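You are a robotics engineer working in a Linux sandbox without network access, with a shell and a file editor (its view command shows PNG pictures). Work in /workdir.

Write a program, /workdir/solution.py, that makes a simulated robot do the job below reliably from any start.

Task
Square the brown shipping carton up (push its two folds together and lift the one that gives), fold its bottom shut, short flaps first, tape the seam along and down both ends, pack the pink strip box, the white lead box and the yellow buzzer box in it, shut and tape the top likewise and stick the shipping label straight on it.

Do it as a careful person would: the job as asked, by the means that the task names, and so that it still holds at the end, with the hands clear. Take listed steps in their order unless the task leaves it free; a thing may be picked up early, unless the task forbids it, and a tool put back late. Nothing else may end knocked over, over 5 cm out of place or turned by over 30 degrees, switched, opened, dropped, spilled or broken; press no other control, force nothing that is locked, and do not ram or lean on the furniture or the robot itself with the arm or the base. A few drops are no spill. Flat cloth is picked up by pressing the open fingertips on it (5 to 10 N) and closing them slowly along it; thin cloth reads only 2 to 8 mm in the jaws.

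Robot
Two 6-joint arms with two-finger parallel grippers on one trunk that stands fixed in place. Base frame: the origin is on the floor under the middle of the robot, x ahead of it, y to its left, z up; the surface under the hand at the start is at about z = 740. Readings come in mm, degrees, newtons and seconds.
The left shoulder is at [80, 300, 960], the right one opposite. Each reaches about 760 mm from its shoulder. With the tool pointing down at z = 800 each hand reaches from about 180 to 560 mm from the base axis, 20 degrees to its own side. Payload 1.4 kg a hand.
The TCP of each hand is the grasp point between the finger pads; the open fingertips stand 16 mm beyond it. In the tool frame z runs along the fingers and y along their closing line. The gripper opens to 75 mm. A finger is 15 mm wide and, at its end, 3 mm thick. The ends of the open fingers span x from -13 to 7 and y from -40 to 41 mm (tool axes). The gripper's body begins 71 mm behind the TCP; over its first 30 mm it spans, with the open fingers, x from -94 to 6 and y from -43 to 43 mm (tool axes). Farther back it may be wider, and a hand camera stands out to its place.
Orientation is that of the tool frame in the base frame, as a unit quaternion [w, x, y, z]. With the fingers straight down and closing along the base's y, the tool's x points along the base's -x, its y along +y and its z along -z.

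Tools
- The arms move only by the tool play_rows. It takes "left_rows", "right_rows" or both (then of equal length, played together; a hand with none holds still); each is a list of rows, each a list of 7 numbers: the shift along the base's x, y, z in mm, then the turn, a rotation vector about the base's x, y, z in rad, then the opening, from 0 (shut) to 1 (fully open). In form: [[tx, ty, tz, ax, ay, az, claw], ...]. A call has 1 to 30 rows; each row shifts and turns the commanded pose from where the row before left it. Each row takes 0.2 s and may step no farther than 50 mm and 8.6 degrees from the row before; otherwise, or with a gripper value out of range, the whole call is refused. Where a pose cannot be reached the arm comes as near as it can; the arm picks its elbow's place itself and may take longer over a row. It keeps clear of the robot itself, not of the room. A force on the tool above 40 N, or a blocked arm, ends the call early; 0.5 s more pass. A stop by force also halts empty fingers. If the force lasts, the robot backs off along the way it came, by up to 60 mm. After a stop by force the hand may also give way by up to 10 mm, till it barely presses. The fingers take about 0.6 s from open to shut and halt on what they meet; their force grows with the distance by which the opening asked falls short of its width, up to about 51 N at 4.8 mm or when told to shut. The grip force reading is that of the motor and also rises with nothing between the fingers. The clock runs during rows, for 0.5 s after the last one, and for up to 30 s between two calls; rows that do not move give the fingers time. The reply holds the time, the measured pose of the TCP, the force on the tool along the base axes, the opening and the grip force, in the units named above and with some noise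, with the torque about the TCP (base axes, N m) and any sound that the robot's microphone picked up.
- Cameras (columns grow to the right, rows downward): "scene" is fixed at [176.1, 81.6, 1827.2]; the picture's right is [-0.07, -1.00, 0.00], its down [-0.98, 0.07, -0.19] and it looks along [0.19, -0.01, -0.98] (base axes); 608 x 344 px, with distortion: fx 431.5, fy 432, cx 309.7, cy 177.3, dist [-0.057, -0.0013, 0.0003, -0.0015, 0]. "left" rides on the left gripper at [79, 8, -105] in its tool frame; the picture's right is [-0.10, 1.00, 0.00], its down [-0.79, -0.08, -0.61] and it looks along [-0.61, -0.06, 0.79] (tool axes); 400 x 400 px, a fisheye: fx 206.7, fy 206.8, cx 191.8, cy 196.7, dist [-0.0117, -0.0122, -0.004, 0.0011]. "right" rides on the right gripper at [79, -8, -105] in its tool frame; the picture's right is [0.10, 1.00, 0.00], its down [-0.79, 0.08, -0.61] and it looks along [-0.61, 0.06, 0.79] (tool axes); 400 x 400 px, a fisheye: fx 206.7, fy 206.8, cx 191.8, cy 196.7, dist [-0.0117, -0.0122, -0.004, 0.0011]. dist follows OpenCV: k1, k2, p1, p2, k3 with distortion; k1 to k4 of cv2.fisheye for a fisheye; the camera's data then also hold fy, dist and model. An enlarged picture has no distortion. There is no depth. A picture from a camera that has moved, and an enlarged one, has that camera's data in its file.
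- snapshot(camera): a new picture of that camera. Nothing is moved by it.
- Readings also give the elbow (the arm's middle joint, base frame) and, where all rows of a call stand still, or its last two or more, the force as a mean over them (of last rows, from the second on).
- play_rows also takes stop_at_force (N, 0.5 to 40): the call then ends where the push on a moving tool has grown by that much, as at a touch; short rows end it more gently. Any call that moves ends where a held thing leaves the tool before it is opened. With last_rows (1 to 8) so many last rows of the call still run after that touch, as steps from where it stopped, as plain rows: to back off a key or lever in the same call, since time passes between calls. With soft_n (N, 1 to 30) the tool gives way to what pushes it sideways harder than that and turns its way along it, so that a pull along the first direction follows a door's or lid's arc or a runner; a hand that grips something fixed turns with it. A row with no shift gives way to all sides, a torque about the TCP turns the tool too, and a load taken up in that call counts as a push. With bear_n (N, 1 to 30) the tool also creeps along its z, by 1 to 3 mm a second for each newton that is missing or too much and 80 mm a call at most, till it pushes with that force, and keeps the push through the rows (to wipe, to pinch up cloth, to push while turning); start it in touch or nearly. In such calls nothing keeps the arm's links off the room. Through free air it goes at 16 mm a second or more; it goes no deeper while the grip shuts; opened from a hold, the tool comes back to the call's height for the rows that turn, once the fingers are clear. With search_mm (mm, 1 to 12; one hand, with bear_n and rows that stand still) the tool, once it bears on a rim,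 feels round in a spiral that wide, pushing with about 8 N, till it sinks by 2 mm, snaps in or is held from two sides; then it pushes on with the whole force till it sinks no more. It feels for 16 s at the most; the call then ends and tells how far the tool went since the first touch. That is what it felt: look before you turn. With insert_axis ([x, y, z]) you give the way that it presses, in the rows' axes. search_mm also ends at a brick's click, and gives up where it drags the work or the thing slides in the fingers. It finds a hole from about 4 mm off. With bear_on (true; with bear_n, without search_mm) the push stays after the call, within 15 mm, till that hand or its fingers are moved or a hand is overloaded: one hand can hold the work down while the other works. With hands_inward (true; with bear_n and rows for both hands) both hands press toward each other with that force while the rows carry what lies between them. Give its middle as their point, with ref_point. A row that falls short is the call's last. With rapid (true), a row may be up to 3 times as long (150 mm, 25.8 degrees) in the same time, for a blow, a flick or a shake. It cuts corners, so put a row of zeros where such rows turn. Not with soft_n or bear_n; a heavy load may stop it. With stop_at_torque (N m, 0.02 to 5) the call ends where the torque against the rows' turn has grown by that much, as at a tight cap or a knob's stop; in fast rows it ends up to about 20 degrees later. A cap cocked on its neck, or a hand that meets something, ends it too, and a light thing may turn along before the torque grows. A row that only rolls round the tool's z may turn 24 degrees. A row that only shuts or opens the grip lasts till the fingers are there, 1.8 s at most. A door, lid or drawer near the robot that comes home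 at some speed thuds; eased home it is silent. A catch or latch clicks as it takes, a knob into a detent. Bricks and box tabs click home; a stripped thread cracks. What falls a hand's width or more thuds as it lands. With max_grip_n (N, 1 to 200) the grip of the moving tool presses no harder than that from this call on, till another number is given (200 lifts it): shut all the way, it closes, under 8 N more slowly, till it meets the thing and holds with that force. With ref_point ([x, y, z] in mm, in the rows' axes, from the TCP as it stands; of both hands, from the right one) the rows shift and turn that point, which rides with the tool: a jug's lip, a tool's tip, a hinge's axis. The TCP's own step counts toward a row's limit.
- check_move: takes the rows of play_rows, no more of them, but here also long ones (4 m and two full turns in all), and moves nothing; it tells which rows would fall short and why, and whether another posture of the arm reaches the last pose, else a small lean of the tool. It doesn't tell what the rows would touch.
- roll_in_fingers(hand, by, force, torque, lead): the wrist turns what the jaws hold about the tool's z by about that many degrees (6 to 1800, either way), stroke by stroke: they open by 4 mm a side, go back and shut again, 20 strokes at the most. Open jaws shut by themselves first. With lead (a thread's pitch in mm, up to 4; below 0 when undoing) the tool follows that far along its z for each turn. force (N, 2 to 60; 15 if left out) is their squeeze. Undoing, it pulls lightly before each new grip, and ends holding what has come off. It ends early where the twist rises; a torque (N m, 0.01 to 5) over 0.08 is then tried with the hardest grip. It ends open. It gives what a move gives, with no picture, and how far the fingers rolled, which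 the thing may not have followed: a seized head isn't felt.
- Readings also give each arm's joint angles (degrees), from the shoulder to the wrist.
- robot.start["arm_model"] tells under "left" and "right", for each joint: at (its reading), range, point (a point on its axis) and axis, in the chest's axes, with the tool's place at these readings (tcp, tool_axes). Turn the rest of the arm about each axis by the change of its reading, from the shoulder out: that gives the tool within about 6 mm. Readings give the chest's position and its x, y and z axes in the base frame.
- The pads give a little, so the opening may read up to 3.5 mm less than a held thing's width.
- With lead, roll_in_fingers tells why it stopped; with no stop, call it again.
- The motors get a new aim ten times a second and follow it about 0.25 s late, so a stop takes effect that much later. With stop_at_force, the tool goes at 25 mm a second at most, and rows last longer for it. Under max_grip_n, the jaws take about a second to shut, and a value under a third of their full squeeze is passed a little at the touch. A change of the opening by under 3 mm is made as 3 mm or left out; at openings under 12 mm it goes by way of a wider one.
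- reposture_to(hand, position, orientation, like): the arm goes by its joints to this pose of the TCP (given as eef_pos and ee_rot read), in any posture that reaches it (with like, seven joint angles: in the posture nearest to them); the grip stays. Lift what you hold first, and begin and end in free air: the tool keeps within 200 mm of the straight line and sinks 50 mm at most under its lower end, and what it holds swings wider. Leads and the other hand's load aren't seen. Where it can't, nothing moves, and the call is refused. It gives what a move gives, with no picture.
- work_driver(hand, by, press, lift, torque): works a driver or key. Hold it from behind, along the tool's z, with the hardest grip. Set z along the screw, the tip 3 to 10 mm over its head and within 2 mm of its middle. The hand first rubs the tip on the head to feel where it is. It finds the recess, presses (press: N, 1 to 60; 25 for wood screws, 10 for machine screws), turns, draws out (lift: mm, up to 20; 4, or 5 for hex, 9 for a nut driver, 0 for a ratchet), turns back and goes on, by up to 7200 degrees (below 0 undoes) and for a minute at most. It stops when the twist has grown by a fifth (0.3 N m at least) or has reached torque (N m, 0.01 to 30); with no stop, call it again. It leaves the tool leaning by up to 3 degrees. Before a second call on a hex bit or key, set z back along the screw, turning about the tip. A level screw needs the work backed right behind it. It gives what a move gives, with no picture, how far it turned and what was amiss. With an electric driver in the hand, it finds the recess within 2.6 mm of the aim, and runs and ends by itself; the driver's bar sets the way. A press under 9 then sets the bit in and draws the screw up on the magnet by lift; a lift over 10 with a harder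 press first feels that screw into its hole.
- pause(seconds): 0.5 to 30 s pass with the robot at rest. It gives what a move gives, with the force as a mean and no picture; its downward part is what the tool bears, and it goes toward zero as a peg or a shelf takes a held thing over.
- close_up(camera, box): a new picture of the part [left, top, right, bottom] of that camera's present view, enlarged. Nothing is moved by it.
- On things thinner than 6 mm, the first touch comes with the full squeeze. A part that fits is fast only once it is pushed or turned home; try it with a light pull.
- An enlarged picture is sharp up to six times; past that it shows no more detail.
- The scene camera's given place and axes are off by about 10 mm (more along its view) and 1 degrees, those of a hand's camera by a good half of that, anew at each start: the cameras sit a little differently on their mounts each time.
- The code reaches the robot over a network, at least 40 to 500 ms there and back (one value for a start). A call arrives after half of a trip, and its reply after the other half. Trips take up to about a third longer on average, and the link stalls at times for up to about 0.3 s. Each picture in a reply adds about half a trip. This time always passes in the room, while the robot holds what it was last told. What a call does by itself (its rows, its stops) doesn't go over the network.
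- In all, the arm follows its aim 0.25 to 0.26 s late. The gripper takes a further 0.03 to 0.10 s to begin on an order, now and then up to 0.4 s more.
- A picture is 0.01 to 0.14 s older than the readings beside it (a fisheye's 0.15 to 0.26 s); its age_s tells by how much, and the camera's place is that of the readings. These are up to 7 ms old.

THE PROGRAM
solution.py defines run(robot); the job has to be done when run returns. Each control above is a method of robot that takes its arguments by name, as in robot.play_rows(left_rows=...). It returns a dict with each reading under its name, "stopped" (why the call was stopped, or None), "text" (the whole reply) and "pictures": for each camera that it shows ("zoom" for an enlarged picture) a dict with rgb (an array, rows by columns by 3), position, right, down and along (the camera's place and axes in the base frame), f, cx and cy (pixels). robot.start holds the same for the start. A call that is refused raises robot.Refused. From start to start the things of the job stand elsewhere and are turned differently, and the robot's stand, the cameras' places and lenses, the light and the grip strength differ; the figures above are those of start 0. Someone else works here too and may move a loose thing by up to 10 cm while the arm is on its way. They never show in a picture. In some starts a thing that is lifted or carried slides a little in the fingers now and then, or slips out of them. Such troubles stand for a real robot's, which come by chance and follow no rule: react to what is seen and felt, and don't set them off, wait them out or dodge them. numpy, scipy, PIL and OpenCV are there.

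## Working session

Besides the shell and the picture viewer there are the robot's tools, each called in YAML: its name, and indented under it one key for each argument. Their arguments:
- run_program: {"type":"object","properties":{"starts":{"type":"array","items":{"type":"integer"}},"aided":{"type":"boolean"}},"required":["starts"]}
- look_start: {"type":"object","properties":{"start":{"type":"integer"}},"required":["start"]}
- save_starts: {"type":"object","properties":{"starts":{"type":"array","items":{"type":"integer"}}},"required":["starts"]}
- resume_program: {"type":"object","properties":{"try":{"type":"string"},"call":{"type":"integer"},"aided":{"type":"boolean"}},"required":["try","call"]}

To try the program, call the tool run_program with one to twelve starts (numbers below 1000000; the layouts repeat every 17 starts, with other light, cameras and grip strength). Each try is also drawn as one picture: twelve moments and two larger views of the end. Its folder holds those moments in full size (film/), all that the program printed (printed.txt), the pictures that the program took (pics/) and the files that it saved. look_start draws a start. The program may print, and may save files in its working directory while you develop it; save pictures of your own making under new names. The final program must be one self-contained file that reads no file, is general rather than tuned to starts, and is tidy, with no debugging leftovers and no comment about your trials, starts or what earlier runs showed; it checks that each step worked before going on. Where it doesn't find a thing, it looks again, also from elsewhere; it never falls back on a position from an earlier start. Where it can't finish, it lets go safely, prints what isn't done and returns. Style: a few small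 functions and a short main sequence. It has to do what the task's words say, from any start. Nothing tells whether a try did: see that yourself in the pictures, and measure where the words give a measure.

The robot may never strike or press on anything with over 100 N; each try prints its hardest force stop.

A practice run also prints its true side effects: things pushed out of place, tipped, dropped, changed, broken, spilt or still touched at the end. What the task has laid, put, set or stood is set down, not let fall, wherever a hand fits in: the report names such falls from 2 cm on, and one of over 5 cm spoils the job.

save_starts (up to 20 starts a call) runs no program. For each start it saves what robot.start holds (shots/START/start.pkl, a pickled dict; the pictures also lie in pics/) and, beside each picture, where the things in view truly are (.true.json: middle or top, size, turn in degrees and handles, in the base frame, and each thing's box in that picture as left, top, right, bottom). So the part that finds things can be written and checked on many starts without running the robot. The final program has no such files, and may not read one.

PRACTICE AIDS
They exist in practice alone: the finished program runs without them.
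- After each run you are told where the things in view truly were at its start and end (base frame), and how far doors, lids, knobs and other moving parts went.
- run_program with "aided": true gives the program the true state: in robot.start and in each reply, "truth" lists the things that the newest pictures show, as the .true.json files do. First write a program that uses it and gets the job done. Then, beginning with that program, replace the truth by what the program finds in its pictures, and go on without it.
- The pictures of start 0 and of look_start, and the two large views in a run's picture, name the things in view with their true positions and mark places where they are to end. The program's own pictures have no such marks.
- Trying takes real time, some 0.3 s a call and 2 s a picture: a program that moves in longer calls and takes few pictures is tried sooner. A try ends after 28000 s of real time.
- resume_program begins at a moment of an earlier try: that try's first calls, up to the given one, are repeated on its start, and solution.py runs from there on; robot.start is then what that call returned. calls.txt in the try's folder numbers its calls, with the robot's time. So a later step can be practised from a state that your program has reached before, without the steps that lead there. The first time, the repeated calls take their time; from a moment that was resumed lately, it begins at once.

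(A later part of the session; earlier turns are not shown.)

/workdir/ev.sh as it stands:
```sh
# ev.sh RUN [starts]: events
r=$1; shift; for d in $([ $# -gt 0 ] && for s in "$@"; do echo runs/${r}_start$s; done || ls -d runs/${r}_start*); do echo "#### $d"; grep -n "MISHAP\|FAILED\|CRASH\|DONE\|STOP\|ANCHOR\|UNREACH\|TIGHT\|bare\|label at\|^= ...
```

```bash
cd /workdir && N=16 bash ev.sh 139 | cut -c1-220; grep -n "^== " runs/139_start151/log.txt; awk '/^== 6/{f=1} f' runs/139_start151/log.txt | cut -c1-200 | head -120
```

```text
#### runs/139_start147
[1] 54:STOP row 8 (right hand): the force on the tool passed its limit at 40 N [] []
[6] 220:STOP row 3 (left hand): the held thing left the tool [] []
[6] 221:STOP  [] ['left']
[6] 222:MISHAP something slipped out of the fingers call 754 
[11] 373:    label at (([ -1.8, -31. ]), (177.77773796200748))
[12] 375:DONE t1558
#### runs/139_start149
[4] 135:STOP row 2 (right hand): the held thing left the tool [] ['right']
[4] 136:MISHAP something slipped out of the fingers call 480 
[6] 224:STOP row 3 (left hand): the held thing left the tool [] ['left']
[6] 225:MISHAP something slipped out of the fingers call 748 
[9] 288:STOP row 1 (right hand): the held thing left the tool [] ['right']
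[9] 289:MISHAP something slipped out of the fingers call 945 
[11] 362:    label at (([ -4.3, -30.8]), (178.75643609932882))
[12] 364:DONE t1500
#### runs/139_start150
[3] 104:MISHAP the long flaps did not fold call 381 
[4] 158:STOP  [('right', '8', '7.0')] []
[4] 165:ANCHOR right False [ 0.1 -0.4 -0.3 -0.3  5.2  0.4] time: 831.6
[5] 190:UNREACHABLE left [419.8 155.3 935.7] (([  0.9,  40.6,  82.6,  84.8, -75.6,  93.2]), (3.1836338311672705))
[6] 214:STOP row 3 (left hand): the held thing left the tool [] ['left']
[6] 215:MISHAP something slipped out of the fingers call 720 
[9] 281:STOP row 1 (right hand): the held thing left the tool [] []
[11] 351:    label at (([ -4.5, -36.8]), (179.09050479310767))
[12] 353:DONE t1672
#### runs/139_start151
[1] 51:STOP row 10 (right hand): the force on the tool passed its limit at 40 N [] []
[1] 68:UNREACHABLE left [199.9 106.5 915.4] (([-89.6, -41.5, 176.4, -14.2,  43.3,  49.8]), (-1.3704861601404161))
[3] 119:MISHAP the long flaps did not fold call 430 
[4] 155:MISHAP a long flap stands up call 527 
[4] 202:MISHAP the tape gun has slid in the fingers call 680 
[6] 318:MISHAP the yellow box does not go into the carton call 1049 
[6] 423:FAILED the yellow box does not go into the carton call 1358
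#### runs/139_start152
[5] 174:UNREACHABLE right [ 419.8 -155.3  935.7] (([ -0.9,  40.6,  82.6,  84.8,  75.6, -93.2]), (3.1836338311672705))
[11] 324:    label at (([ -1.1, -28. ]), (178.69104121472384))
[12] 326:DONE t1806
#### runs/139_start153
[1] 45:UNREACHABLE left [245.2 117.5 904.9] (([-76.1, -24.6, 175.3, -31. ,  41.4,  51.3]), (-0.26768216749715634))
[9] 223:STOP row 12 (right hand): the held thing left the tool [] []
[11] 269:STOP row 3 (right hand): the held thing left the tool [] []
[11] 293:    label at (([  1.2, -28. ]), (-179.37079729642087))
[12] 295:DONE t1446
1:== 0 survey call 0 t0
12:== 1 erect call 88 t104
75:== 2 fold_bottom_short_flaps call 273 t317
96:== 3 fold_long_flaps call 367 t425
134:== 4 tape_seam call 453 t524
253:== 5 turn_over call 830 t984
274:== 6 pack call 918 t1084
== 6 pack call 918 t1084
    white score 4.09 -0.43 -0.30
   #91 t1092 white [236. 400.] 1 err [ 0.9 -1.7] -0.3 ['l']
    arrived [ 0.1  0.9 -0.9]
   grip t1102 l at [269.6 402.1 777.3] err [-0.1  2.1  0. ] 0.5deg F [-2.5 -1.6  1.2] w 0.0
    white score 3.52 -0.42 -0.29
   #92 t1108 white [192. 368.] 1 err [-0.8 -1.4] -0.5 ['l']
    white score 3.49 -0.39 0.01
   #93 t1113 white [174. 369.] 0 err [-18.5  -1. ] -0.9 ['l']
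    white score 3.27 -0.44 0.03
   #94 t1118 white [172. 368.] 0 err [-20.5  -1. ] -1.0 ['l']
    arrived [-0.4 -0.  -0.6]
   grip t1126 l at [206.8 368.6 777.8] err [1.  0.1 0.5] 0.3deg F [-0.3  0.3 -0.7] w 54.1
   #95 t1133 sl [383.3  33.2 843. ] yaw -1.2 tip 0 w=93 n=3 f=-4 l=-2 r=1 fit 0.48 | off [-0.9 -1.2] 0.0  tip 0
   down 130 t1136 l at [388.8  50.8 918.3] err [-0.8  1.6 -0. ] 0.8deg F [-3.5  3.8 -2.7] w 53.9
   down 85 t1139 l at [405.3  49.6 873.3] err [ 0.6  0.7 -0.6] 0.6deg F [-4.3  5.7 -1.5] w 53.9
   down 48 t1142 l at [415.6  48.6 835.3] err [-1.4 -0.1 -3.2] 0.3deg F [-0.4  1.1 -3.6] w 53.9
   down 22 t1145 l at [416.   50.1 810.5] err [-1.   1.5 -1.9] 0.6deg F [-5.1  5.5 -0.1] w 53.9
   down -2 t1147 l at [415.8  45.7 805.8] err [-1.2 -3.  17.4] 1.6deg F [-2.  -2.4  6.6] w 54.1
   #96 t1152 sl [384.   33.2 843. ] yaw -1.1 tip 0 w=93 n=3 f=-4 l=-2 r=1 fit 0.61 | off [-0.6 -1. ] -0.0  tip 0
    packed 0.73
     boxes pink  [-443.  -37.  -85.] 179 tilt 0 white [-20.  38. -77.] 82 tilt 0 yello [-352.   21.  -86.] 95 tilt 0
    yellow score 3.98 1.00
   #98 t1162 yellow [412. 385.] 95 err [-0.1  0.3] -0.8 ['s', 'l']
    arrived [ 0.2  1.  -0. ]
   grip t1170 l at [412.3 352.  770.2] err [-3.   0.9 -1.1] 0.6deg F [ 1.3 -1.4  0.3] w 53.0
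   #99 t1182 sl [383.4  33.7 843. ] yaw -1.1 tip 0 w=93 n=3 f=-4 l=-2 r=1 fit 0.70 | off [-1.2 -0.4] 0.0  tip 0
   down 130 t1185 l at [389.4   9.  913.9] err [ 0.5 -0.4  1.6] 1.3deg F [-4.8  4.  -1.8] w 53.0
   down 85 t1188 l at [405.8   7.3 869.7] err [ 1.7 -1.8  1.8] 0.7deg F [-3.5  2.5 -0.7] w 53.0
   down 48 t1191 l at [418.9   7.1 831.8] err [ 2.6 -1.8 -0.7] 1.0deg F [-3.5  3.3 -0.4] w 53.0
   down 22 t1194 l at [418.4   4.6 819.6] err [ 2.1 -4.3 13.2] 1.4deg F [-6.8  4.9 10.7] w 53.0
   down -2 t1196 l at [420.2   1.8 818.2] err [ 3.9 -7.1 35.7] 2.9deg F [-4.2  2.6 17.5] w 53.1
   #100 t1201 sl [383.8  33.  843. ] yaw -1.5 tip 0 w=93 n=3 f=-4 l=-2 r=1 fit 0.73 | off [-0.8 -1.2] -0.4  tip 0
   down 130 t1204 l at [389.2   8.4 913.9] err [ 0.  -0.2  1.6] 1.4deg F [-3.9  3.8 -2.3] w 53.1
   down 85 t1207 l at [406.2   6.6 870.7] err [ 2.  -1.6  2.8] 0.8deg F [-3.1  2.7 -1.1] w 53.1
   down 48 t1209 l at [416.3   7.4 832.6] err [-0.3 -0.5  0.1] 0.8deg F [-2.4  3.4  0.2] w 53.1
   down 22 t1212 l at [418.6   5.8 818.1] err [ 2.  -2.1 11.6] 1.4deg F [-7.2  5.6 11.4] w 53.1
   down -2 t1214 l at [422.7   1.8 817.1] err [ 6.1 -6.1 34.7] 3.1deg F [-3.5  3.  15.7] w 53.1
   #101 t1219 sl [383.7  32.7 843. ] yaw -1.2 tip 0 w=93 n=3 f=-4 l=-2 r=1 fit 0.84 | off [-1.1 -1.2] 0.1  tip 0
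   down 130 t1223 l at [388.6   7.3 913.1] err [-0.6 -1.1  0.9] 0.4deg F [-5.3  3.9 -2.5] w 53.1
   down 85 t1226 l at [406.4   6.5 868.6] err [ 2.1 -1.6  0.6] 0.7deg F [-0.4 -0.2 -2.8] w 53.1
   down 48 t1228 l at [417.2   7.9 833.1] err [0.6 0.1 0.7] 1.0deg F [-3.6  3.  -0.1] w 53.1
   down 22 t1232 l at [420.5   3.1 817. ] err [ 3.8 -4.7 10.6] 1.5deg F [-6.7  3.7  8.1] w 53.1
   down -2 t1233 l at [421.3   2.  816.8] err [ 4.6 -5.9 34.3] 2.9deg F [-3.8  2.  17.4] w 53.1
MISHAP the yellow box does not go into the carton call 1049 
    yellow score 3.88 0.93
   #102 t1257 yellow [408. 384.] 91 err [1.1 0.8] -0.8 ['s', 'l']
   #103 t1260 s [384.5  33.2 843. ] yaw -0.6 tip 0 w=93 n=1 f=-4 l=-1 r=1 fit 0.62 | off [-0.6 -0.2] 0.6  tip 0
    gun score 1.98
   #104 t1263 gun [ 380. -466.] 34 err [-1.4  1.7] 0.3 ['s', 'r']
    label score 2.50
   #105 t1263 label [ 460. -287.] 1 err [-1.5  2.6] 0.2 ['s', 'r']
    yellow score 4.16 0.89
   #106 t1263 yellow [408. 383.] 92 err [ 0.4 -0.3] 0.1 ['s', 'l']
    pink score 4.80 0.85
   #107 t1263 pink [356. 474.] -0 err [ 0.3 -2.3] -0.1 ['s', 'l']
    yellow score 3.96 1.02
   #108 t1270 yellow [409. 384.] 92 err [1.5 0.8] -0.2 ['s', 'l']
    arrived [-0.6 -0.7 -1.2]
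   grip t1278 l at [411.  349.8 770.4] err [ 1.1 -0.5 -0.9] 0.2deg F [-0.1  0.1  0. ] w 53.0
   #109 t1287 sl [383.5  33.1 843. ] yaw -1.6 tip 0 w=93 n=1 f=-4 l=-1 r=1 fit 0.81 | off [-1.6 -0.3] -0.3  tip 0
   down 130 t1290 l at [388.3   8.9 912.8] err [-0.4  0.2  0.6] 1.4deg F [-4.9  4.1 -2.7] w 53.0
   down 85 t1293 l at [403.2   7.6 866.7] err [-0.7 -0.7 -1.2] 0.4deg F [-4.   3.3 -1.7] w 53.0
   down 48 t1295 l at [417.2   7.5 833.2] err [ 1.  -0.5  0.8] 1.1deg F [-1.9  1.5  0.4] w 53.0
   down 22 t1298 l at [418.7   4.7 819.2] err [ 2.5 -3.3 12.8] 1.4deg F [-6.5  5.3 10.1] w 53.0
   down -2 t1300 l at [419.8  -0.3 816.6] err [ 3.6 -8.3 34.2] 3.3deg F [-4.   2.7 17.6] w 53.3
   #110 t1306 sl [383.7  33.  843. ] yaw -1.4 tip 0 w=93 n=1 f=-4 l=-1 r=1 fit 0.82 | off [-1.4 -0.4] -0.2  tip 0
   down 130 t1309 l at [388.2   7.6 913.2] err [-0.9 -1.1  0.9] 1.1deg F [-5.3  3.5 -3.2] w 53.1
   down 85 t1312 l at [404.1   7.8 866.6] err [-0.2 -0.5 -1.4] 0.3deg F [-2.6  2.3 -3. ] w 53.1
   down 48 t1315 l at [415.8   7.  830.8] err [-0.8 -1.  -1.6] 0.5deg F [-4.4  2.8 -0.2] w 53.1
   down 22 t1318 l at [420.5   3.6 817.5] err [ 3.9 -4.4 11.1] 2.0deg F [-4.   3.3  8.6] w 53.1
   down -2 t1320 l at [421.6  -0.1 816.1] err [ 5.1 -8.1 33.7] 3.2deg F [-3.8  1.4 18. ] w 53.1
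   #111 t1325 sl [384.1  32.9 843. ] yaw -1.4 tip 0 w=93 n=1 f=-4 l=-1 r=1 fit 0.80 | off [-1.  -0.5] -0.1  tip 0
   down 130 t1328 l at [389.7   8.9 912.5] err [0.2 0.3 0.2] 1.2deg F [-5.6  4.7 -2.4] w 53.1
   down 85 t1332 l at [404.3   9.1 864.9] err [-0.3  1.  -3.1] 0.5deg F [-1.6  1.7 -2.4] w 53.1
   down 48 t1334 l at [417.6   6.7 831. ] err [ 0.7 -1.1 -1.4] 0.5deg F [-4.   3.  -1.4] w 53.1
   down 22 t1338 l at [421.9   1.7 816.7] err [ 4.9 -6.2 10.3] 2.1deg F [-5.2  4.   7.7] w 53.1
   down -2 t1339 l at [423.   -0.9 815.8] err [ 6.  -8.8 33.4] 3.4deg F [-3.3  1.4 15.3] w 53.1
MISHAP the yellow box does not go into the carton call 1141 
    yellow score 3.91 0.98
   #112 t1363 yellow [408. 380.] 89 err [0.8 0.3] -0.8 ['s', 'l']
   #113 t1368 sl [384.8  32.9 843. ] yaw -0.8 tip 0 w=93 n=1 f=-2 l=-1 r=2 fit 0.61 | off [-0.4 -0.5] 0.5  tip 0
    gun score 1.97
   #114 t1368 gun [ 381. -466.] 34 err [-0.7  1.7] 0.1 ['s', 'r']
    label score 2.49
   #115 t1368 label [ 460. -287.] 1 err [-1.7  3.1] 0.3 ['s', 'r']
    yellow score 4.15 0.92
   #116 t1368 yellow [407. 379.] 89 err [ 0.1 -0.6] -0.9 ['s', 'l']
    pink score 4.84 0.81
   #117 t1368 pink [356. 474.] 0 err [ 0.6 -2.1] 0.2 ['s', 'l']
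    yellow score 3.91 1.05
   #118 t1378 yellow [409. 379.] 89 err [ 1.4 -0.4] -0.7 ['s', 'l']
    arrived [ 0.6 -0.  -0.7]
   grip t1386 l at [410.2 344.  770.9] err [ 1.9 -1.1 -0.4] 0.4deg F [-1.3  0.5  0.1] w 53.1
   #119 t1397 sl [384.7  32.7 843. ] yaw -1.4 tip 0 w=93 n=1 f=-2 l=-1 r=2 fit 0.77 | off [-0.4 -0.7] -0.1  tip 0
   down 130 t1400 l at [389.8   8.8 913. ] err [-0.4  0.5  0.7] 1.2deg F [-5.4  4.9 -3. ] w 53.0
   down 85 t1403 l at [409.5   4.1 873.3] err [ 4.2 -3.8  5.3] 1.3deg F [-3.   2.3 -1.1] w 53.0
   down 48 t1405 l at [418.8   8.1 832.3] err [ 1.2  0.4 -0.2] 1.0deg F [-3.   2.2 -0.2] w 53.0
   down 22 t1408 l at [419.7   5.3 818.9] err [ 2.1 -2.4 12.5] 1.3deg F [-6.4  5.5 11.5] w 53.0
   down -2 t1410 l at [421.5   0.5 817.2] err [ 3.9 -7.2 34.8] 3.3deg F [-3.3  1.8 17.3] w 53.3
   #120 t1417 sl [384.7  32.6 843. ] yaw -1.6 tip 0 w=93 n=1 f=-2 l=-1 r=2 fit 0.75 | off [-0.6 -0.3] -0.2  tip 0
   down 130 t1421 l at [389.4   8.4 912.8] err [-0.6  0.1  0.5] 1.5deg F [-5.8  3.6 -2.4] w 53.1
   down 85 t1422 l at [404.2   8.4 866.3] err [-0.9  0.5 -1.6] 0.8deg F [ 3.8 -3.1 -0.9] w 53.1
   down 48 t1425 l at [417.5   6.7 831. ] err [ 0.1 -0.8 -1.4] 0.6deg F [-2.8  4.5 -1.4] w 53.1
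   down 22 t1428 l at [421.6   1.2 817.9] err [ 4.2 -6.3 11.5] 2.3deg F [-5.4  3.   7.4] w 53.1
   down -2 t1430 l at [422.7  -0.3 816.8] err [ 5.3 -7.8 34.4] 3.4deg F [-3.8  2.1 15.4] w 53.3
   #121 t1435 sl [384.6  31.7 843. ] yaw -1.9 tip 0 w=93 n=1 f=-2 l=-1 r=2 fit 0.73 | off [-0.8 -1.1] -0.5  tip 0
   down 130 t1438 l at [389.7   7.1 913. ] err [-0.1 -0.3  0.7] 1.6deg F [-5.   3.8 -2.6] w 53.1
   down 85 t1441 l at [406.    5.9 869.6] err [ 1.1 -1.   1.6] 1.0deg F [-3.5  3.4 -2. ] w 53.1
   down 48 t1444 l at [420.3   2.9 834.1] err [ 3.2 -3.6  1.6] 1.2deg F [-3.4  3.7 -0.8] w 53.1
   down 22 t1447 l at [418.4   2.4 817.3] err [ 1.3 -4.  10.9] 1.5deg F [-7.   4.7  8.8] w 53.1
   down -2 t1448 l at [418.2   0.6 815.9] err [ 1.  -5.8 33.5] 2.2deg F [-3.6  1.9 17.4] w 53.3
MISHAP the yellow box does not go into the carton call 1237 
    yellow score 4.00 0.89
   #122 t1474 yellow [410. 377.] 88 err [0.1 2. ] -0.8 ['s', 'l']
   #123 t1478 s [385.   32.4 843. ] yaw -1.1 tip 0 w=93 n=1 f=-3 l=-1 r=1 fit 0.58 | off [-0.7  0.3] 0.4  tip 0
    gun score 1.98
   #124 t1480 gun [ 380. -466.] 34 err [-1.1  0.9] 0.0 ['s', 'r']
    label score 2.57
   #125 t1480 label [ 460. -287.] 1 err [-1.4  2.6] 0.4 ['s', 'r']
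```

```bash
cd /workdir && cat fin/handle.py fin/world.py
```

```text
from world import *

GUN_BALLS = vec((-135, -17, 0, 22), (-95, -17, 0, 22), (-50, -17, 0, 25), (36, 8, 0, 58), (100, -30, 0, 30), (138, -48, 0, 28))
BOX_PLACES = {'white': ((-50, 14), 34, 10), 'yellow': ((58, 14), -26, -18), 'pink': ((0, -12), 0, -2)}
Handling = namedtuple('Handling', 'hand width claw squeeze hover height load')
HANDLING = {'gun': Handling('right', 22, 0.75, 200, 80, 30, (GUN_BALLS, 4.7, (20, -5, 0), ROLLER)),
            **{name: Handling('left', size[1] - 1, 1, 25, 60, 52, ([(x * (size[0] / 2 - 25), 0, 0, 30) for x in (-1, 0, 1)], 1.5)) for name, size in BOXES.items()}}


def grip_ease(rig, name, T, grip, *ignored):
    """How easily the hand takes a thing at T with this grip."""
    how = HANDLING[name]
    return ease(rig, how.hand, [shifted(T @ grip, z * Z) for z in (0, how.hover)], solid(rig, name, *ignored), 75 * how.claw)


def pick(rig, name, grip):
    """Lift a thing off the table; tells whether the hand has it."""
    how = HANDLING[name]
    arm, T = rig.arms[how.hand], reach_thing(rig, how.hand, name, shifted(grip, how.hover * Z), how.claw)
    if T is None:
        return False
    for height in (30, 0):
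        rig.move({how.hand: shifted(T @ grip, height * Z)}, speed=60)
        rig.settle(how.hand)
    if arrived(rig, how.hand):
        rig.grip({how.hand: 0}, max_grip_n=how.squeeze)
    status(rig, 'grip', [how.hand])  #D
    if abs(arm.width - how.width) > 5:
        rig.grip({how.hand: how.claw}, max_grip_n=200)
        lift(rig, how.hand, by=how.hover * Z)
        return False
    arm.carry(name, grip, *how.load)
    arm.least_width = how.width - 12
    del rig.blocks[name]
    lift(rig, how.hand, by=how.height * Z)
    return True


def release(rig, name):
    """Take the weight off the hand and open it just enough."""
    how = HANDLING[name]
    arm = rig.arms[how.hand]
    arm.carry(None)
    rig.move({how.hand: shifted(arm.at(), Z)})
    rig.grip({how.hand: how.claw if name == 'gun' else (how.width + 14) / 75}, max_grip_n=200)


def put(rig, name, T):
    """Set a held thing down on the table."""
    how = HANDLING[name]
    goal = T @ rig.arms[how.hand].hold
    rig.travel(how.hand, shifted(goal, how.height * Z), speed=120)
    rig.move({how.hand: shifted(goal, 15 * Z)}, speed=70)
    rig.settle(how.hand)
    rig.move({how.hand: shifted(goal, -4 * Z)}, speed=30)
    release(rig, name)
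    remember(rig, name, T)
    lift(rig, how.hand, by=how.hover * Z)
    locate(rig, name)


def let_go(rig):
    """Put back what the hands carry, open them and draw them back."""
    for hand, arm in rig.arms.items():
        if arm.load in HANDLING and arm.width < arm.least_width:
            T = arm.at() @ inv(arm.hold)
            remember(rig, arm.load, pose((*T[:2, 3], rig.things[arm.load][2, 3]), turn(Z, azimuth_of(T[:3, 0]))))
            arm.carry(None)
        arm.least_width, arm.trim = 0.0, np.zeros(6)
    for hand, arm in sorted(rig.arms.items(), key=lambda item: item[1].load is not None):
        with suppress(Failed):
            rig.move({hand: arm.at()}, push={hand: NONE})
            if arm.load is None:
                rig.grip({hand: max(arm.claw, 0.25)}, max_grip_n=200)
            lift(rig, hand, by=40 * Z - 50 * arm.aim[:3, 2])
        with suppress(Failed):
            if arm.load in HANDLING:
                put(rig, arm.load, rig.things[arm.load])
            if arm.load is None:
                arm.carry(None)
                go_to_posture(rig, hand)


def packing_grip(rig, name, B):
    """The grip on a box at B with which it goes into the carton, and how easily the hand takes it."""
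    grips = [pose(R=turn(Z, a)) @ box_grip(BOXES[name], *BOX_PLACES[name][1:]) for a in (0, 180)]
    return max(((grip, grip_ease(rig, name, B, grip)) for grip in grips), key=lambda g: g[1])


def out_of_the_way(name, B):
    corners = apply(B, CUBE * BOXES[name] / 2)
    return corners[:, 1].min() > 280 or corners[:, 0].min() > 570 and corners[:, 1].min() > 100


def parking(rig, name, tried):
    """A grip on a box, not yet tried, and a free place on the left, out of the carton's way, from which the box can be packed."""
    size, B = BOXES[name], rig.things[name]
    others = [rig.blocks[other] for other in (*BOXES, 'carton') if other != name and other in rig.blocks]

    def grip_for(flip, off, tilt, side):
        grip = box_grip(size, off, tilt)
        return pose(R=turn(Z, flip)) @ about(grip[:3, 3], X, side) @ grip

    def place(spot):
        return pose((*spot[:2], TABLE + size[2] / 2), turn(Z, spot[2]))

    def spot_worth(spot):
        P = place(spot)
        rim = apply(P, block(size))
        if not out_of_the_way(name, P) or rim[:, 0].min() < rig.edge + 10 or clearance(np.c_[rim, np.full(len(rim), 22)], others) < 0:
            return -99
        return min(packing_grip(rig, name, P)[1], grip_ease(rig, name, P, grip))
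    grips = [g for g in itertools.product((0, 180), (0, -20, 20), range(-60, 41, 10), (0, -12, 12)) if g[2] + abs(g[3]) < 45 and (name, g[0], g[2]) not in tried]
    way, value = choose(grips, lambda g: 0.04 * abs(g[1]) + 0.06 * abs(g[2]) + 0.3 * abs(g[3]), lambda g: grip_ease(rig, name, B, grip_for(*g)))
    log('parking', name, way, '%.0f' % value)  #D
    if value > 0:
        grip = grip_for(*way)
        spots = itertools.product(range(240, 641, 20), range(310, 511, 15), range(0, 360, 20))
        spot, room = choose(spots, lambda s: 0.01 * np.hypot(s[0] - B[0, 3], s[1] - 400) + 0.5 * abs(np.sin(np.radians(s[2]))), spot_worth)
        log('     to', spot, '%.0f' % room)  #D
        if room > 0:
            tried.add((name, way[0], way[2]))
            return grip, place(spot)


def drag_box(rig, name):
    """Press on a box that the jaws cannot get round and draw it toward the open table."""
    size, B = BOXES[name], rig.things[name]
    by = 75 * unit(vec(430, 300, B[2, 3]) - B[:3, 3])

    def press(way):
        return aimed(apply(B, (size / 2 - (14, 12, 0)) * (*way[:2], 1)), *way[2:])
    ways = itertools.product((0, -1, 1), (0, -1, 1), range(0, 360, 45), (10, 30, 50), (0, -60, 60))
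    way, value = choose(ways, lambda w: abs(w[0]) + abs(w[1]) + 0.05 * w[3], lambda w: ease(rig, 'left', [shifted(press(w), b) for b in (45 * Z, 8 * Z, by + 8 * Z)], solid(rig, name), 0))
    log('drag', name, way, '%.0f' % value)  #D
    check(value > -4, 'the %s box is out of reach' % name)
    rig.travel('left', shifted(press(way), 45 * Z), 0)
    rig.move({'left': shifted(press(way), 10 * Z)})
    rig.settle('left')
    rig.move({'left': press(way)}, push={'left': -4 * Z}, speed=15)
    rig.firm({'left': [shifted(press(way), s * by) for s in (0.3, 0.6, 1)]}, {'left': 2 * unit(by) - 4 * Z}, {'left': Z}, speed=50)
    lift(rig, 'left', by=70 * Z)
    remember(rig, name, shifted(B, by))
    for other in BOXES.keys() & rig.things.keys():
        locate(rig, other)


def clear_site(rig):
    """Move the boxes that lie on another one, are in the carton's way, or cannot be packed from where they are."""
    tried = set()
    for _ in range(12):
        boxes = {name: B for name, B in rig.things.items() if name in BOXES}
        awkward = [name for name, B in boxes.items() if B[2, 3] > TABLE + 40]
        awkward = awkward or [name for name, B in boxes.items() if not out_of_the_way(name, B) or packing_grip(rig, name, B)[1] < 3]
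        if not awkward:
            return
        plans = ((name, parking(rig, name, tried)) for name in sorted(awkward, key=lambda name: -rig.things[name][1, 3]))
        name, plan = next(((name, plan) for name, plan in plans if plan), (awkward[0], None))
        if plan is None:
            drag_box(rig, name)
        elif pick(rig, name, plan[0]):
            put(rig, name, plan[1])
    raise Failed('the boxes could not be moved aside')


def gun_bulk(G):
    return np.c_[apply(G, GUN_BALLS[:, :3]), GUN_BALLS[:, 3]]


def turning_grip(rig, *places):
    """The grip by which the gun is best moved between these places."""
    grips = {tilt: tool((-58, -17, -6), slanted(0, tilt), x=-X, point=NONE) for tilt in range(-5, 51, 5)}
    tilt, value = choose(grips, lambda tilt: 0.1 * abs(tilt - 25), lambda tilt: min(grip_ease(rig, 'gun', G, grips[tilt], 'carton') for G in places))
    log('turning grip', tilt, '%.0f' % value)  #D
    return grips[tilt]


def shift_gun(rig, goal, grip):
    """Set the gun, which lies on its side, down elsewhere."""
    if pick(rig, 'gun', grip):
        G = rig.things['gun']
        rig.gun_home = G if rig.gun_home is None else rig.gun_home
        rig.move({'right': [shifted(blend(G, goal, s) @ grip, 30 * Z) for s in (0.25, 0.5, 0.75, 1)]})
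        put(rig, 'gun', goal)


def gun_stand(rig, turning):
    """A place near the gun from which the hand can take it the way that taping needs; None if its present place will do."""
    home, blocks = rig.things['gun'], solid(rig, 'gun', 'carton')

    def worth(change, grips=(turning, GRIP_TO_TAPE)):
        G = slid(home, change)
        parts = gun_bulk(G)
        fits = min(-315 - (parts[:, 1] + parts[:, 3]).max(), parts[3, 0] - rig.edge - 70, parts[2, 0] - rig.edge, parts[:, 1].min() - rig.wall + 1270) + 10
        fits = min(fits, clearance(parts, blocks[1:]) - 5, *(clearance(gun_bulk(blend(home, G, s)), blocks[1:]) - min(5, clearance(gun_bulk(home), blocks[1:])) + 10 for s in (0.2, 0.4, 0.7)))
        return fits if fits < 0 else min(fits, *(grip_ease(rig, 'gun', G, grip, 'carton') for grip in grips))
    here = worth((0, 0, 0), [GRIP_TO_TAPE])
    if here < 3:
        change, value = choose(itertools.product(range(-220, 81, 20), range(-140, 161, 20), range(-20, 91, 10)), lambda c: 0.02 * np.linalg.norm(c), worth)
        log('gun stand', change, '%.0f -> %.0f' % (here, value))  #D
        return slid(home, change) if value > here + 8 else None


def take_gun(rig):
    """Pick the gun up the way that taping needs, after turning it on the table if need be."""
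    for _ in range(7):
        turning = turning_grip(rig, rig.things['gun'])
        stand = gun_stand(rig, turning)
        if stand is not None:
            shift_gun(rig, stand, turning)
        elif pick(rig, 'gun', GRIP_TO_TAPE):
            rig.gun_home = rig.things['gun'] if rig.gun_home is None else rig.gun_home
            return
    raise Failed('the tape gun could not be picked up')


def see_gun_in_hand(rig):
    """Measure how the gun sits in the fingers."""
    arm, view = rig.arms['right'], rig.look('right')
    view.arms['right'].carry(None)
    grip = inv(held_gun(view, arm.at() @ inv(GRIP_TO_TAPE))) @ arm.at()
    log('    gun sits', apply(GRIP_TO_TAPE @ inv(grip), ROLLER) - ROLLER, gap(grip, GRIP_TO_TAPE))  #D
    check((gap(grip, GRIP_TO_TAPE) < vec(20, 11)).all(), 'the tape gun has slid in the fingers')
    arm.carry('gun', grip, *HANDLING['gun'].load)


def put_gun_back(rig):
    for _ in range(5):
        if rig.gun_home is None or (gap(rig.things['gun'], rig.gun_home) < vec(20, 10)).all():
            del rig.things['gun']
            return
        shift_gun(rig, rig.gun_home, turning_grip(rig, rig.gun_home, rig.things['gun']))
    raise Failed('the tape gun is not back in its place')
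from hands import *
from cal import *
from track import *

PARK = (12, -18, 105, 65, 0, 0)
LOOKS = [(15, 12, 163, -62, -64, -85), (-61, 25, 145, -74, 38, -85), (-25, 51, 45, 62, -22, -107), (-64, 22, 72, 76, 36, -89),
         (-36, 17, 99, 49, -1, -27), (-14, 16, 100, 39, 0, 0), (-61, 54, 58, 75, 41, -16), (-28, 39, 46, 72, 8, 88),
         (-58, 26, 69, 77, 10, 103), (-64, -2, 160, -52, 44, 72), (5, 15, 158, -73, -58, 92), (21, -15, 135, 29, -60, 107),
         (9, -1, 120, 46, 1, 17)]
UNKNOWN_ROOM = {'things': (pose((0, 0, TABLE)), (2000, 2000, 78)), 'wall': (pose((0, 990, 1000)), (2000, 500, 1000)),
                'leaflet': (pose((510, 0, TABLE), turn(Y, 30)) @ pose((200, 0, 150)), (200, 420, 170))}
BULK = {'flat': ((0, 0, 0), FLAT), 'gun': ((0, 0, 0), vec(307, 125, 58)), 'label': ((13, 0, -38), vec(142, 118, 78)),
        **{name: ((0, 0, 0), size) for name, size in BOXES.items()}}
NONE = np.zeros(3)
FAIR_FIT = 0.06


def go_to_posture(rig, hand, q=PARK):
    side = SIDE[hand]
    rig.travel(hand, chain(hand, vec(*q) * (side, 1, 1, 1, side, side))[0], 1, speed=220, spin=40)


def close_up(rig, point, radius):
    """The scene camera's enlarged picture of a place, in a list that is empty if it does not see the place."""
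    middle, size = rig.scene.project(point), vec(*rig.scene.rgb.shape[1::-1])
    half = size / size[1] * radius * scale_at(rig.scene, point)
    low, high = (middle - half).clip(0, size), (middle + half).clip(0, size)
    return [rig.look('scene', np.r_[low, high])] if (high - low > half).all() else []


def glance(rig, point, radius=190):
    """Pictures of a place from all the cameras that face it, except those of hands that are bent by pressing."""
    views = close_up(rig, point, radius)
    for hand, arm in rig.arms.items():
        sight = apply(inv(arm.at()), point) - (79, 0, -105)
        if unit(sight) @ (-0.61, 0, 0.79) > 0.5 and np.linalg.norm(sight) < 560 and np.linalg.norm(arm.push) < 10 and not arm.adrift:
            views.append(rig.look(hand))
    return views


def look_round(rig):
    views = []
    for hand in SIDE:
        for q in LOOKS:
            go_to_posture(rig, hand, q)
            views.append(rig.look(hand))
        go_to_posture(rig, hand)
    return views


def remember(rig, name, T):
    shift, size = BULK[name]
    rig.things[name], rig.blocks[name] = T, (T @ pose(shift), size / 2)
    return T


def free_hands(rig):
    return [hand for hand, arm in rig.arms.items() if not arm.held and not arm.push.any() and (arm.claw > 0 or arm.width < 1)]


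def bring_camera(rig, hand, point, facing=Z):
    """Bring a hand's camera to where it sees a place that faces this way; tells whether it could."""
    def viewpoint(way):
        sight = slanted(*way[:2])
        R = axes(sight, x=turn(sight, way[2]) @ -Z) @ turn(Y, 18)
        return pose(point - way[3] * sight - R @ (79, 0, -105), R)

    def worth(way):
        easy = ease(rig, hand, [viewpoint(way)], solid(rig), 75)
        return easy if easy < 0 else min(easy, room(balls(hand, joints_for(hand, viewpoint(way))[0], 75)) + 6)
    room, ways = rig.room(hand), itertools.product(range(-180, 180, 20), (15, 35, 50, 62), (0, -40, 40, -80, 80), (230, 280, 340))
    way, value = choose(ways, lambda w: 25 * (1 + slanted(*w[:2]) @ facing) + 0.02 * w[3], worth)
    log('camera', hand, way, '%.0f %.2f' % (value, -slanted(*way[:2]) @ facing))  #D
    if value > 0:
        rig.travel(hand, viewpoint(way), 1)
    return value > 0


def look_over_table(rig):
    """Pictures of the whole table, by the free hands in turn, from high up."""
    for hand in free_hands(rig):
        go_to_posture(rig, hand)
    views = [rig.look('scene')]
    for hand in free_hands(rig):
        for x, y in ((330, 400), (520, 380), (500, 150), (340, 100)):
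            if bring_camera(rig, hand, vec(x, SIDE[hand] * y, TABLE + 150)):
                views.append(rig.look(hand))
        go_to_posture(rig, hand)
    return views


def searches(rig, near, radius):
    """Pictures for finding a thing, ever more thoroughly, each with the pose round which to search."""
    if near is not None:
        yield glance(rig, near[:3, 3], radius), near
        for hand in sorted(free_hands(rig), key=lambda hand: -SIDE[hand] * near[1, 3])[:1]:
            bring_camera(rig, hand, near[:3, 3])
            yield glance(rig, near[:3, 3], radius + 110), near
    views = look_over_table(rig)
    yield views, near
    yield views, None


def locate(rig, name):
    """Look at a thing again; if it is not where it was, look for it from elsewhere."""
    for views, near in searches(rig, rig.things.get(name), 200 if name in ('flat', 'gun') else 130):
        T = FINDERS[name](rig, views, near)
        noted(rig, name, views, T)  #D
        if T is not None:
            return remember(rig, name, T)
    raise Failed('cannot find the ' + name)


def survey(rig):
    """Look round with all cameras, calibrate the robot by what they see, and find the room and the things."""
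    rig.blocks = dict(UNKNOWN_ROOM)
    for hand in SIDE:
        go_to_posture(rig, hand)
    rig.scene = rig.look('scene')
    views = [rig.scene]
    for place in ((740, 100, 880), (740, -100, 880), (390, 30, 745), (560, -380, 800), (450, 300, 770)):
        views += close_up(rig, vec(*place), 150)
    views += look_round(rig)
    marks = calibrate(rig, [view for view in views if view.camera == 'scene' or np.abs(view.arms[view.camera].strain()).max() < 1.5])
    for arm in rig.arms.values():
        arm.aim = arm.at()
    rig.edge, rig.wall = find_table(views)
    rig.blocks = {'wall': (pose((0, rig.wall + 500, 1000)), (2000, 500, 1000)), 'leaflet': find_leaflet(marks)}
    for name, find in FINDERS.items():
        T = find(rig, views, None)
        if T is not None:
            remember(rig, name, T)
    align(rig, views, dict(rig.things))  #D
    for name in FINDERS.keys() - rig.things.keys():
        locate(rig, name)
    rig.last_seen = flat_carton(rig.things.pop('flat'))
    note_carton(rig, rig.last_seen)
    del rig.blocks['flat']


def note_carton(rig, carton):
    rig.carton, rig.blocks['carton'] = carton, carton.block()
    return carton.S


def see_carton(rig, *loose, **angles):
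    """Measure where the carton is, and those of its angles that may have changed."""
    guess = rig.carton.changed(**angles)
    note_carton(rig, guess)
    views = glance(rig, guess.block()[0][:3, 3])
    carton, fit = track(views, guess, loose)
    tracked(rig, views, guess, loose, carton, fit)  #D
    if fit <= FAIR_FIT and len(views) > 1:
        carton, fit = track(views[:1], guess, loose)
        tracked(rig, views[:1], guess, loose, carton, fit)  #D
        fit -= 0.2
    check(fit > FAIR_FIT, 'the carton is not as it should be')
    rig.last_seen = carton
    return note_carton(rig, carton)


def find_carton(rig):
    """Search for the carton, which may be as it was last seen, as it was meant to be, or flat."""
    for views, near in searches(rig, rig.carton.block()[0], 260):
        flat = find_flat(rig, views, None) if near is None and rig.last_seen.lies() else None
        guesses = [rig.carton, rig.last_seen] if flat is None else [flat_carton(flat)]
        loose = [('walls',) if guess.lies() else FLAPS + ('walls',) * (guess.angles['other'] == 0) for guess in guesses]
        carton, fit = max((track(views, *way) for way in zip(guesses, loose)), key=lambda found: found[1])
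        tracked(rig, views, guesses[0], loose[0], carton, fit)  #D
        if fit > 2 * FAIR_FIT:
            rig.last_seen = carton
            return note_carton(rig, carton)
    raise Failed('cannot find the carton')


def solid(rig, *skip):
    return FIXED + [block for name, block in rig.blocks.items() if name not in skip]


def ease(rig, hand, poses, blocks, width=30, held=()):
    """The least of the degrees that the joints keep from their ends and of the millimetres that the hand keeps from blocks."""
    least = np.inf
    for T in poses:
        least = min(least, rig.arms[hand].comfort(T))
        if least > -5:
            spheres = balls(hand, joints_for(hand, T)[0], width, held)
            least = min(least, clearance(spheres, blocks[1:]) + 6, clearance(spheres[4:], blocks[:1]) + 6)
    return least


def choose(options, cost, worth, enough=10):
    """The option whose worth, counted up to what is enough, most exceeds its cost; and that worth."""
    best = (-np.inf, None, None)
    for option in sorted(options, key=cost):
        if enough - cost(option) <= best[0]:
            break
        value = min(enough, worth(option))
        best = max(best, (value - cost(option), option, value), key=lambda b: b[0])
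    return best[1:]


def site(rig, usual, poses, swivels=(0,), further=lambda S, blocks: np.inf):
    """The place near the usual one at which a carton stands free and the hands best take their poses; and a test for places that will do."""
    blocks = solid(rig, 'carton', *BOXES)

    def worth(S):
        rim = np.vstack([a + (np.roll(a, 1, 0) - a) * s for a in Carton(S, **usual.angles).corners() for s in (0, 0.5)])
        room = min(clearance(np.c_[rim, np.zeros(len(rim))], blocks[1:]) - 4, rim[:, 0].mean() - rig.edge - 70, further(S, blocks))
        room = room if usual.lies() else min(room, rim[:, 0].min() - rig.edge + 38)
        return room if room < -15 else min(room, *(ease(rig, hand, own, blocks) for hand, own in poses(S).items()))
    changes = itertools.product(range(-80, 61, 10), range(-80, 61, 20), swivels)
    change, value = choose(changes, lambda c: 0.05 * np.linalg.norm(vec(*c) * (1, 1, 2)), lambda c: worth(slid(usual.S, c)))
    log('site', change, 'worth %.0f' % value)  #D
    goal = slid(usual.S, change)
    return goal, lambda S: (gap(S, goal) < vec(9, 3)).all() or (gap(S, goal) < vec(32, 9)).all() and worth(S) > value - 6


def reach(rig, poses, claw, *loose):
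    """Bring the hands to their poses near the carton; they follow if it turns out to have moved."""
    for _ in range(4):
        S = rig.carton.S
        for hand, T in poses(S).items():
            rig.travel(hand, T, claw[hand] if isinstance(claw, dict) else claw)
        rig.settle(*poses(S))
        if (gap(S, see_carton(rig, *loose)) < vec(14, 7)).all():
            return rig.carton.S
    raise Failed('the carton does not stay in place')


def reach_thing(rig, hand, name, hover, claw):
    """Bring a hand to its pose near a thing and look again; gives the thing's pose, or None if it has moved."""
    T = rig.things[name]
    rig.travel(hand, T @ hover, claw)
    rig.settle(hand)
    seen = locate(rig, name)
    if name in BOXES and seen[:3, 0] @ T[:3, 0] < 0:
        seen = remember(rig, name, slid(seen, (0, 0, 180)))
    return seen if (gap(T, seen) < vec(14, 10)).all() else None


def lift(rig, *hands, by=45 * Z):
    """Take hands off their work; one that is far out leans as it rises, so that it stays within reach."""
    def raised(arm, lean):
        T = shifted(arm.aim, by)
        return about(T[:3, 3], np.cross(T[:3, 3] - arm_base(arm.hand), Z), lean * by[2]) @ T
    leans = {hand: choose((0, 0.07, 0.14, 0.2), lambda lean: 15 * lean, lambda lean: rig.arms[hand].comfort(raised(rig.arms[hand], lean)), 5)[0] for hand in hands}
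    rig.relax(*hands)
    rig.move({hand: raised(rig.arms[hand], leans[hand]) for hand in hands}, push=dict.fromkeys(hands, NONE))


def arrived(rig, hand):
    """Whether a hand that went down got to its aim, rather than onto something."""
    arm = rig.arms[hand]
    off = arm.at()[:3, 3] - arm.aim[:3, 3]
    log('    arrived', off)  #D
    return off[2] < 7 and np.hypot(*off[:2]) < 9
```

```bash
cd /workdir && H=330 python3 lk.py 139_start151 92 93 94 95 96 99; cat fin/hands.py | sed -n 1,125p
```

```text
from rig import *

ROLLER = vec(141.5, -50.5, 0)
SHORT_FOLD = [(150, 40, 52, 26, 15), (105, 40, 52, 26, 15), (85, 40, 50, 26, 15), (70, 38, 44, 28, 15), (60, 22, 24, 32, 8), (56, 8, -3, 38, 3), (60, 0, -27, 42, 0)]


def tool(p, z, x=None, y=None, point=TIP):
    """Tool pose with the fingertips at p and the fingers along z."""
    R = axes(z, x=x, y=y)
    return pose(np.asarray(p, float) - R @ point, R)


def slanted(azimuth, tilt):
    """The direction that leans from straight down toward an azimuth."""
    return turn(Z, azimuth) @ turn(Y, -tilt) @ -Z


def aimed(p, azimuth, tilt, roll=0):
    fingers = slanted(azimuth, tilt)
    return tool(p, fingers, x=turn(fingers, roll) @ -Z)


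def azimuth_of(v):
    return np.degrees(np.arctan2(v[1], v[0]))


def natural(hand, p, tilt):
    """The hand leaning away from its shoulder, and turned so that it keeps off the other hand."""
    azimuth = azimuth_of(p - arm_base(hand))
    return aimed(p, azimuth, tilt, 0.6 * azimuth)


def seam_frame(x, y, z, swivel=0):
    """Frame of a carton's opening: x along the seam to the right, y away from the robot."""
    return pose((x, y, z), turn(Z, swivel - 90))


def end_tool(S, hand, p, slope, lean=0):
    """A hand that reaches in from its own end of the opening S, jaws across the seam; p's x counts toward that end."""
    end = -SIDE[hand]
    R = turn(X, lean) @ axes(slanted(0, -end * slope), x=vec(end, 0, -1))
    return S @ pose(vec(*p) * (end, 1, 1) - R @ TIP, R)


def short_tool(S, hand, stage, aside=0):
    """A hand on its way to folding the short flap at its end, so much nearer to the far flap."""
    x, y, z, slope, lean = SHORT_FOLD[stage]
    return end_tool(S, hand, (x, y + aside * y / 40, z), slope, lean)


def fold_tools(F, angle, lean, out=(0, 0), up=0):
    """Both hands on the two folds of the lying carton, whose walls stand at this angle; F lies under its lower wall."""
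    astride = np.interp(angle, (45, 86), (0, 1))
    fold = vec(111 + out[1] - 7 * astride, -25, 7 + up + 5 * astride) + turn(Y, -angle) @ (150, 0, 0)
    right = tool(fold, slanted(0, -30 - angle / 8), x=-Y, point=TIP + (0, 9, 0))
    return {'left': F @ tool((-115 - out[0], -25, 2 + up), slanted(0, 35), x=-Y), 'right': F @ about(fold, right[:3, 1], -np.interp(angle, (10, 45), (lean, 10))) @ right}


def lip_tool(S, off, deep=22):
    """The left hand's jaws round the upper flap of a lying carton, coming from above and from the left."""
    along, across = turn(X, -28) @ -Z, turn(X, -28) @ Y
    return S @ pose((0, 77, 77) + along * deep + across * off, axes(along * np.cos(0.66) + X * np.sin(0.66), x=-X))


def hang_tool(S):
    """The left hand that holds the standing carton by its far flap."""
    return S @ pose((0, 77, 55), axes(slanted(0, 38), x=-X))


def wall_tool(S, angle, off=10, z=-20):
    """The left hand's far finger outside the left wall, which stands at this angle."""
    p = vec(-110, 75, z) + turn(Z, angle) @ (-100, off, 0)
    return end_tool(S, 'left', (-p[0], p[1] - 38, z), 48)


def flap_tool(S, angle=0, height=54, out=88):
    """The left hand's fingers astride the far flap, which is folded by this angle."""
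    return about(apply(S, (0, 77, 0)), S[:3, 0], angle) @ end_tool(S, 'left', (out, 77, height), 69)


def bridge_tool(S, p):
    """The right hand lying over both short flaps."""
    return S @ tool(p, slanted(194, 47), x=turn(Z, 14) @ (-1, 0, 1))


def near_tool(S, angle, height):
    """The open right hand's near fingertip on the near flap, which is folded by this angle."""
    return end_tool(S, 'right', vec(-25, -39, 0) + turn(X, -angle) @ (0, -5, height), 34)


def corner_tool(S, hand, out=0, shy=0):
    """Open jaws round an upright edge of the carton: the far left one, or the near right one, where shy keeps the hand off the robot's trunk."""
    end, swivel = -SIDE[hand], azimuth_of(S[:3, 1])
    outward = unit((end, -end, 0))
    azimuth, twist, tilt = (45 - 0.75 * swivel, 12 - 0.5 * swivel, 48) if hand == 'left' else (20 - 0.6 * swivel + 25 * shy, -8, 48 - 13 * shy)
    return S @ tool(vec(end * 114, -end * 79, -26) + outward * (out - 21), slanted(azimuth_of(-outward) + azimuth, tilt), y=-turn(Z, twist + 90) @ outward)


def clamp_tool(K, hand, out=0):
    """Open fingertips on an end wall of the carton whose middle is K."""
    end = -SIDE[hand]
    R = turn(X, -33) @ axes((-end * np.cos(0.244), np.sin(0.244), 0), x=Y)
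    return K @ pose(vec(end * (114 + out), -25, 8) - R @ TIP, R)


def gun_at(S, along, height, lean):
    """Pose of the tape gun whose roller is at this place over the seam and which runs to the left."""
    R = turn(Y, lean) @ np.column_stack([-Z, X, -Y])
    return S @ pose((along, 0, height) - R @ ROLLER, R)


def side_tool(S, p):
    """The left hand reaching onto the carton from its far side."""
    return aimed(apply(S, p), azimuth_of(S[:3, 1]) - 143, 60, -60)


def box_grip(size, off, tilt, deep=17):
    return tool((-off, 0, size[2] / 2 - deep), slanted(0, tilt), x=X)


def label_grip(azimuth, pitch, deep=14):
    return tool((deep - 57, 0, 0), slanted(azimuth, 90 - pitch), y=Z)


GRIP_TO_TAPE = tool((-42, -17, -5), slanted(0, 15), x=X, point=np.zeros(3))
```

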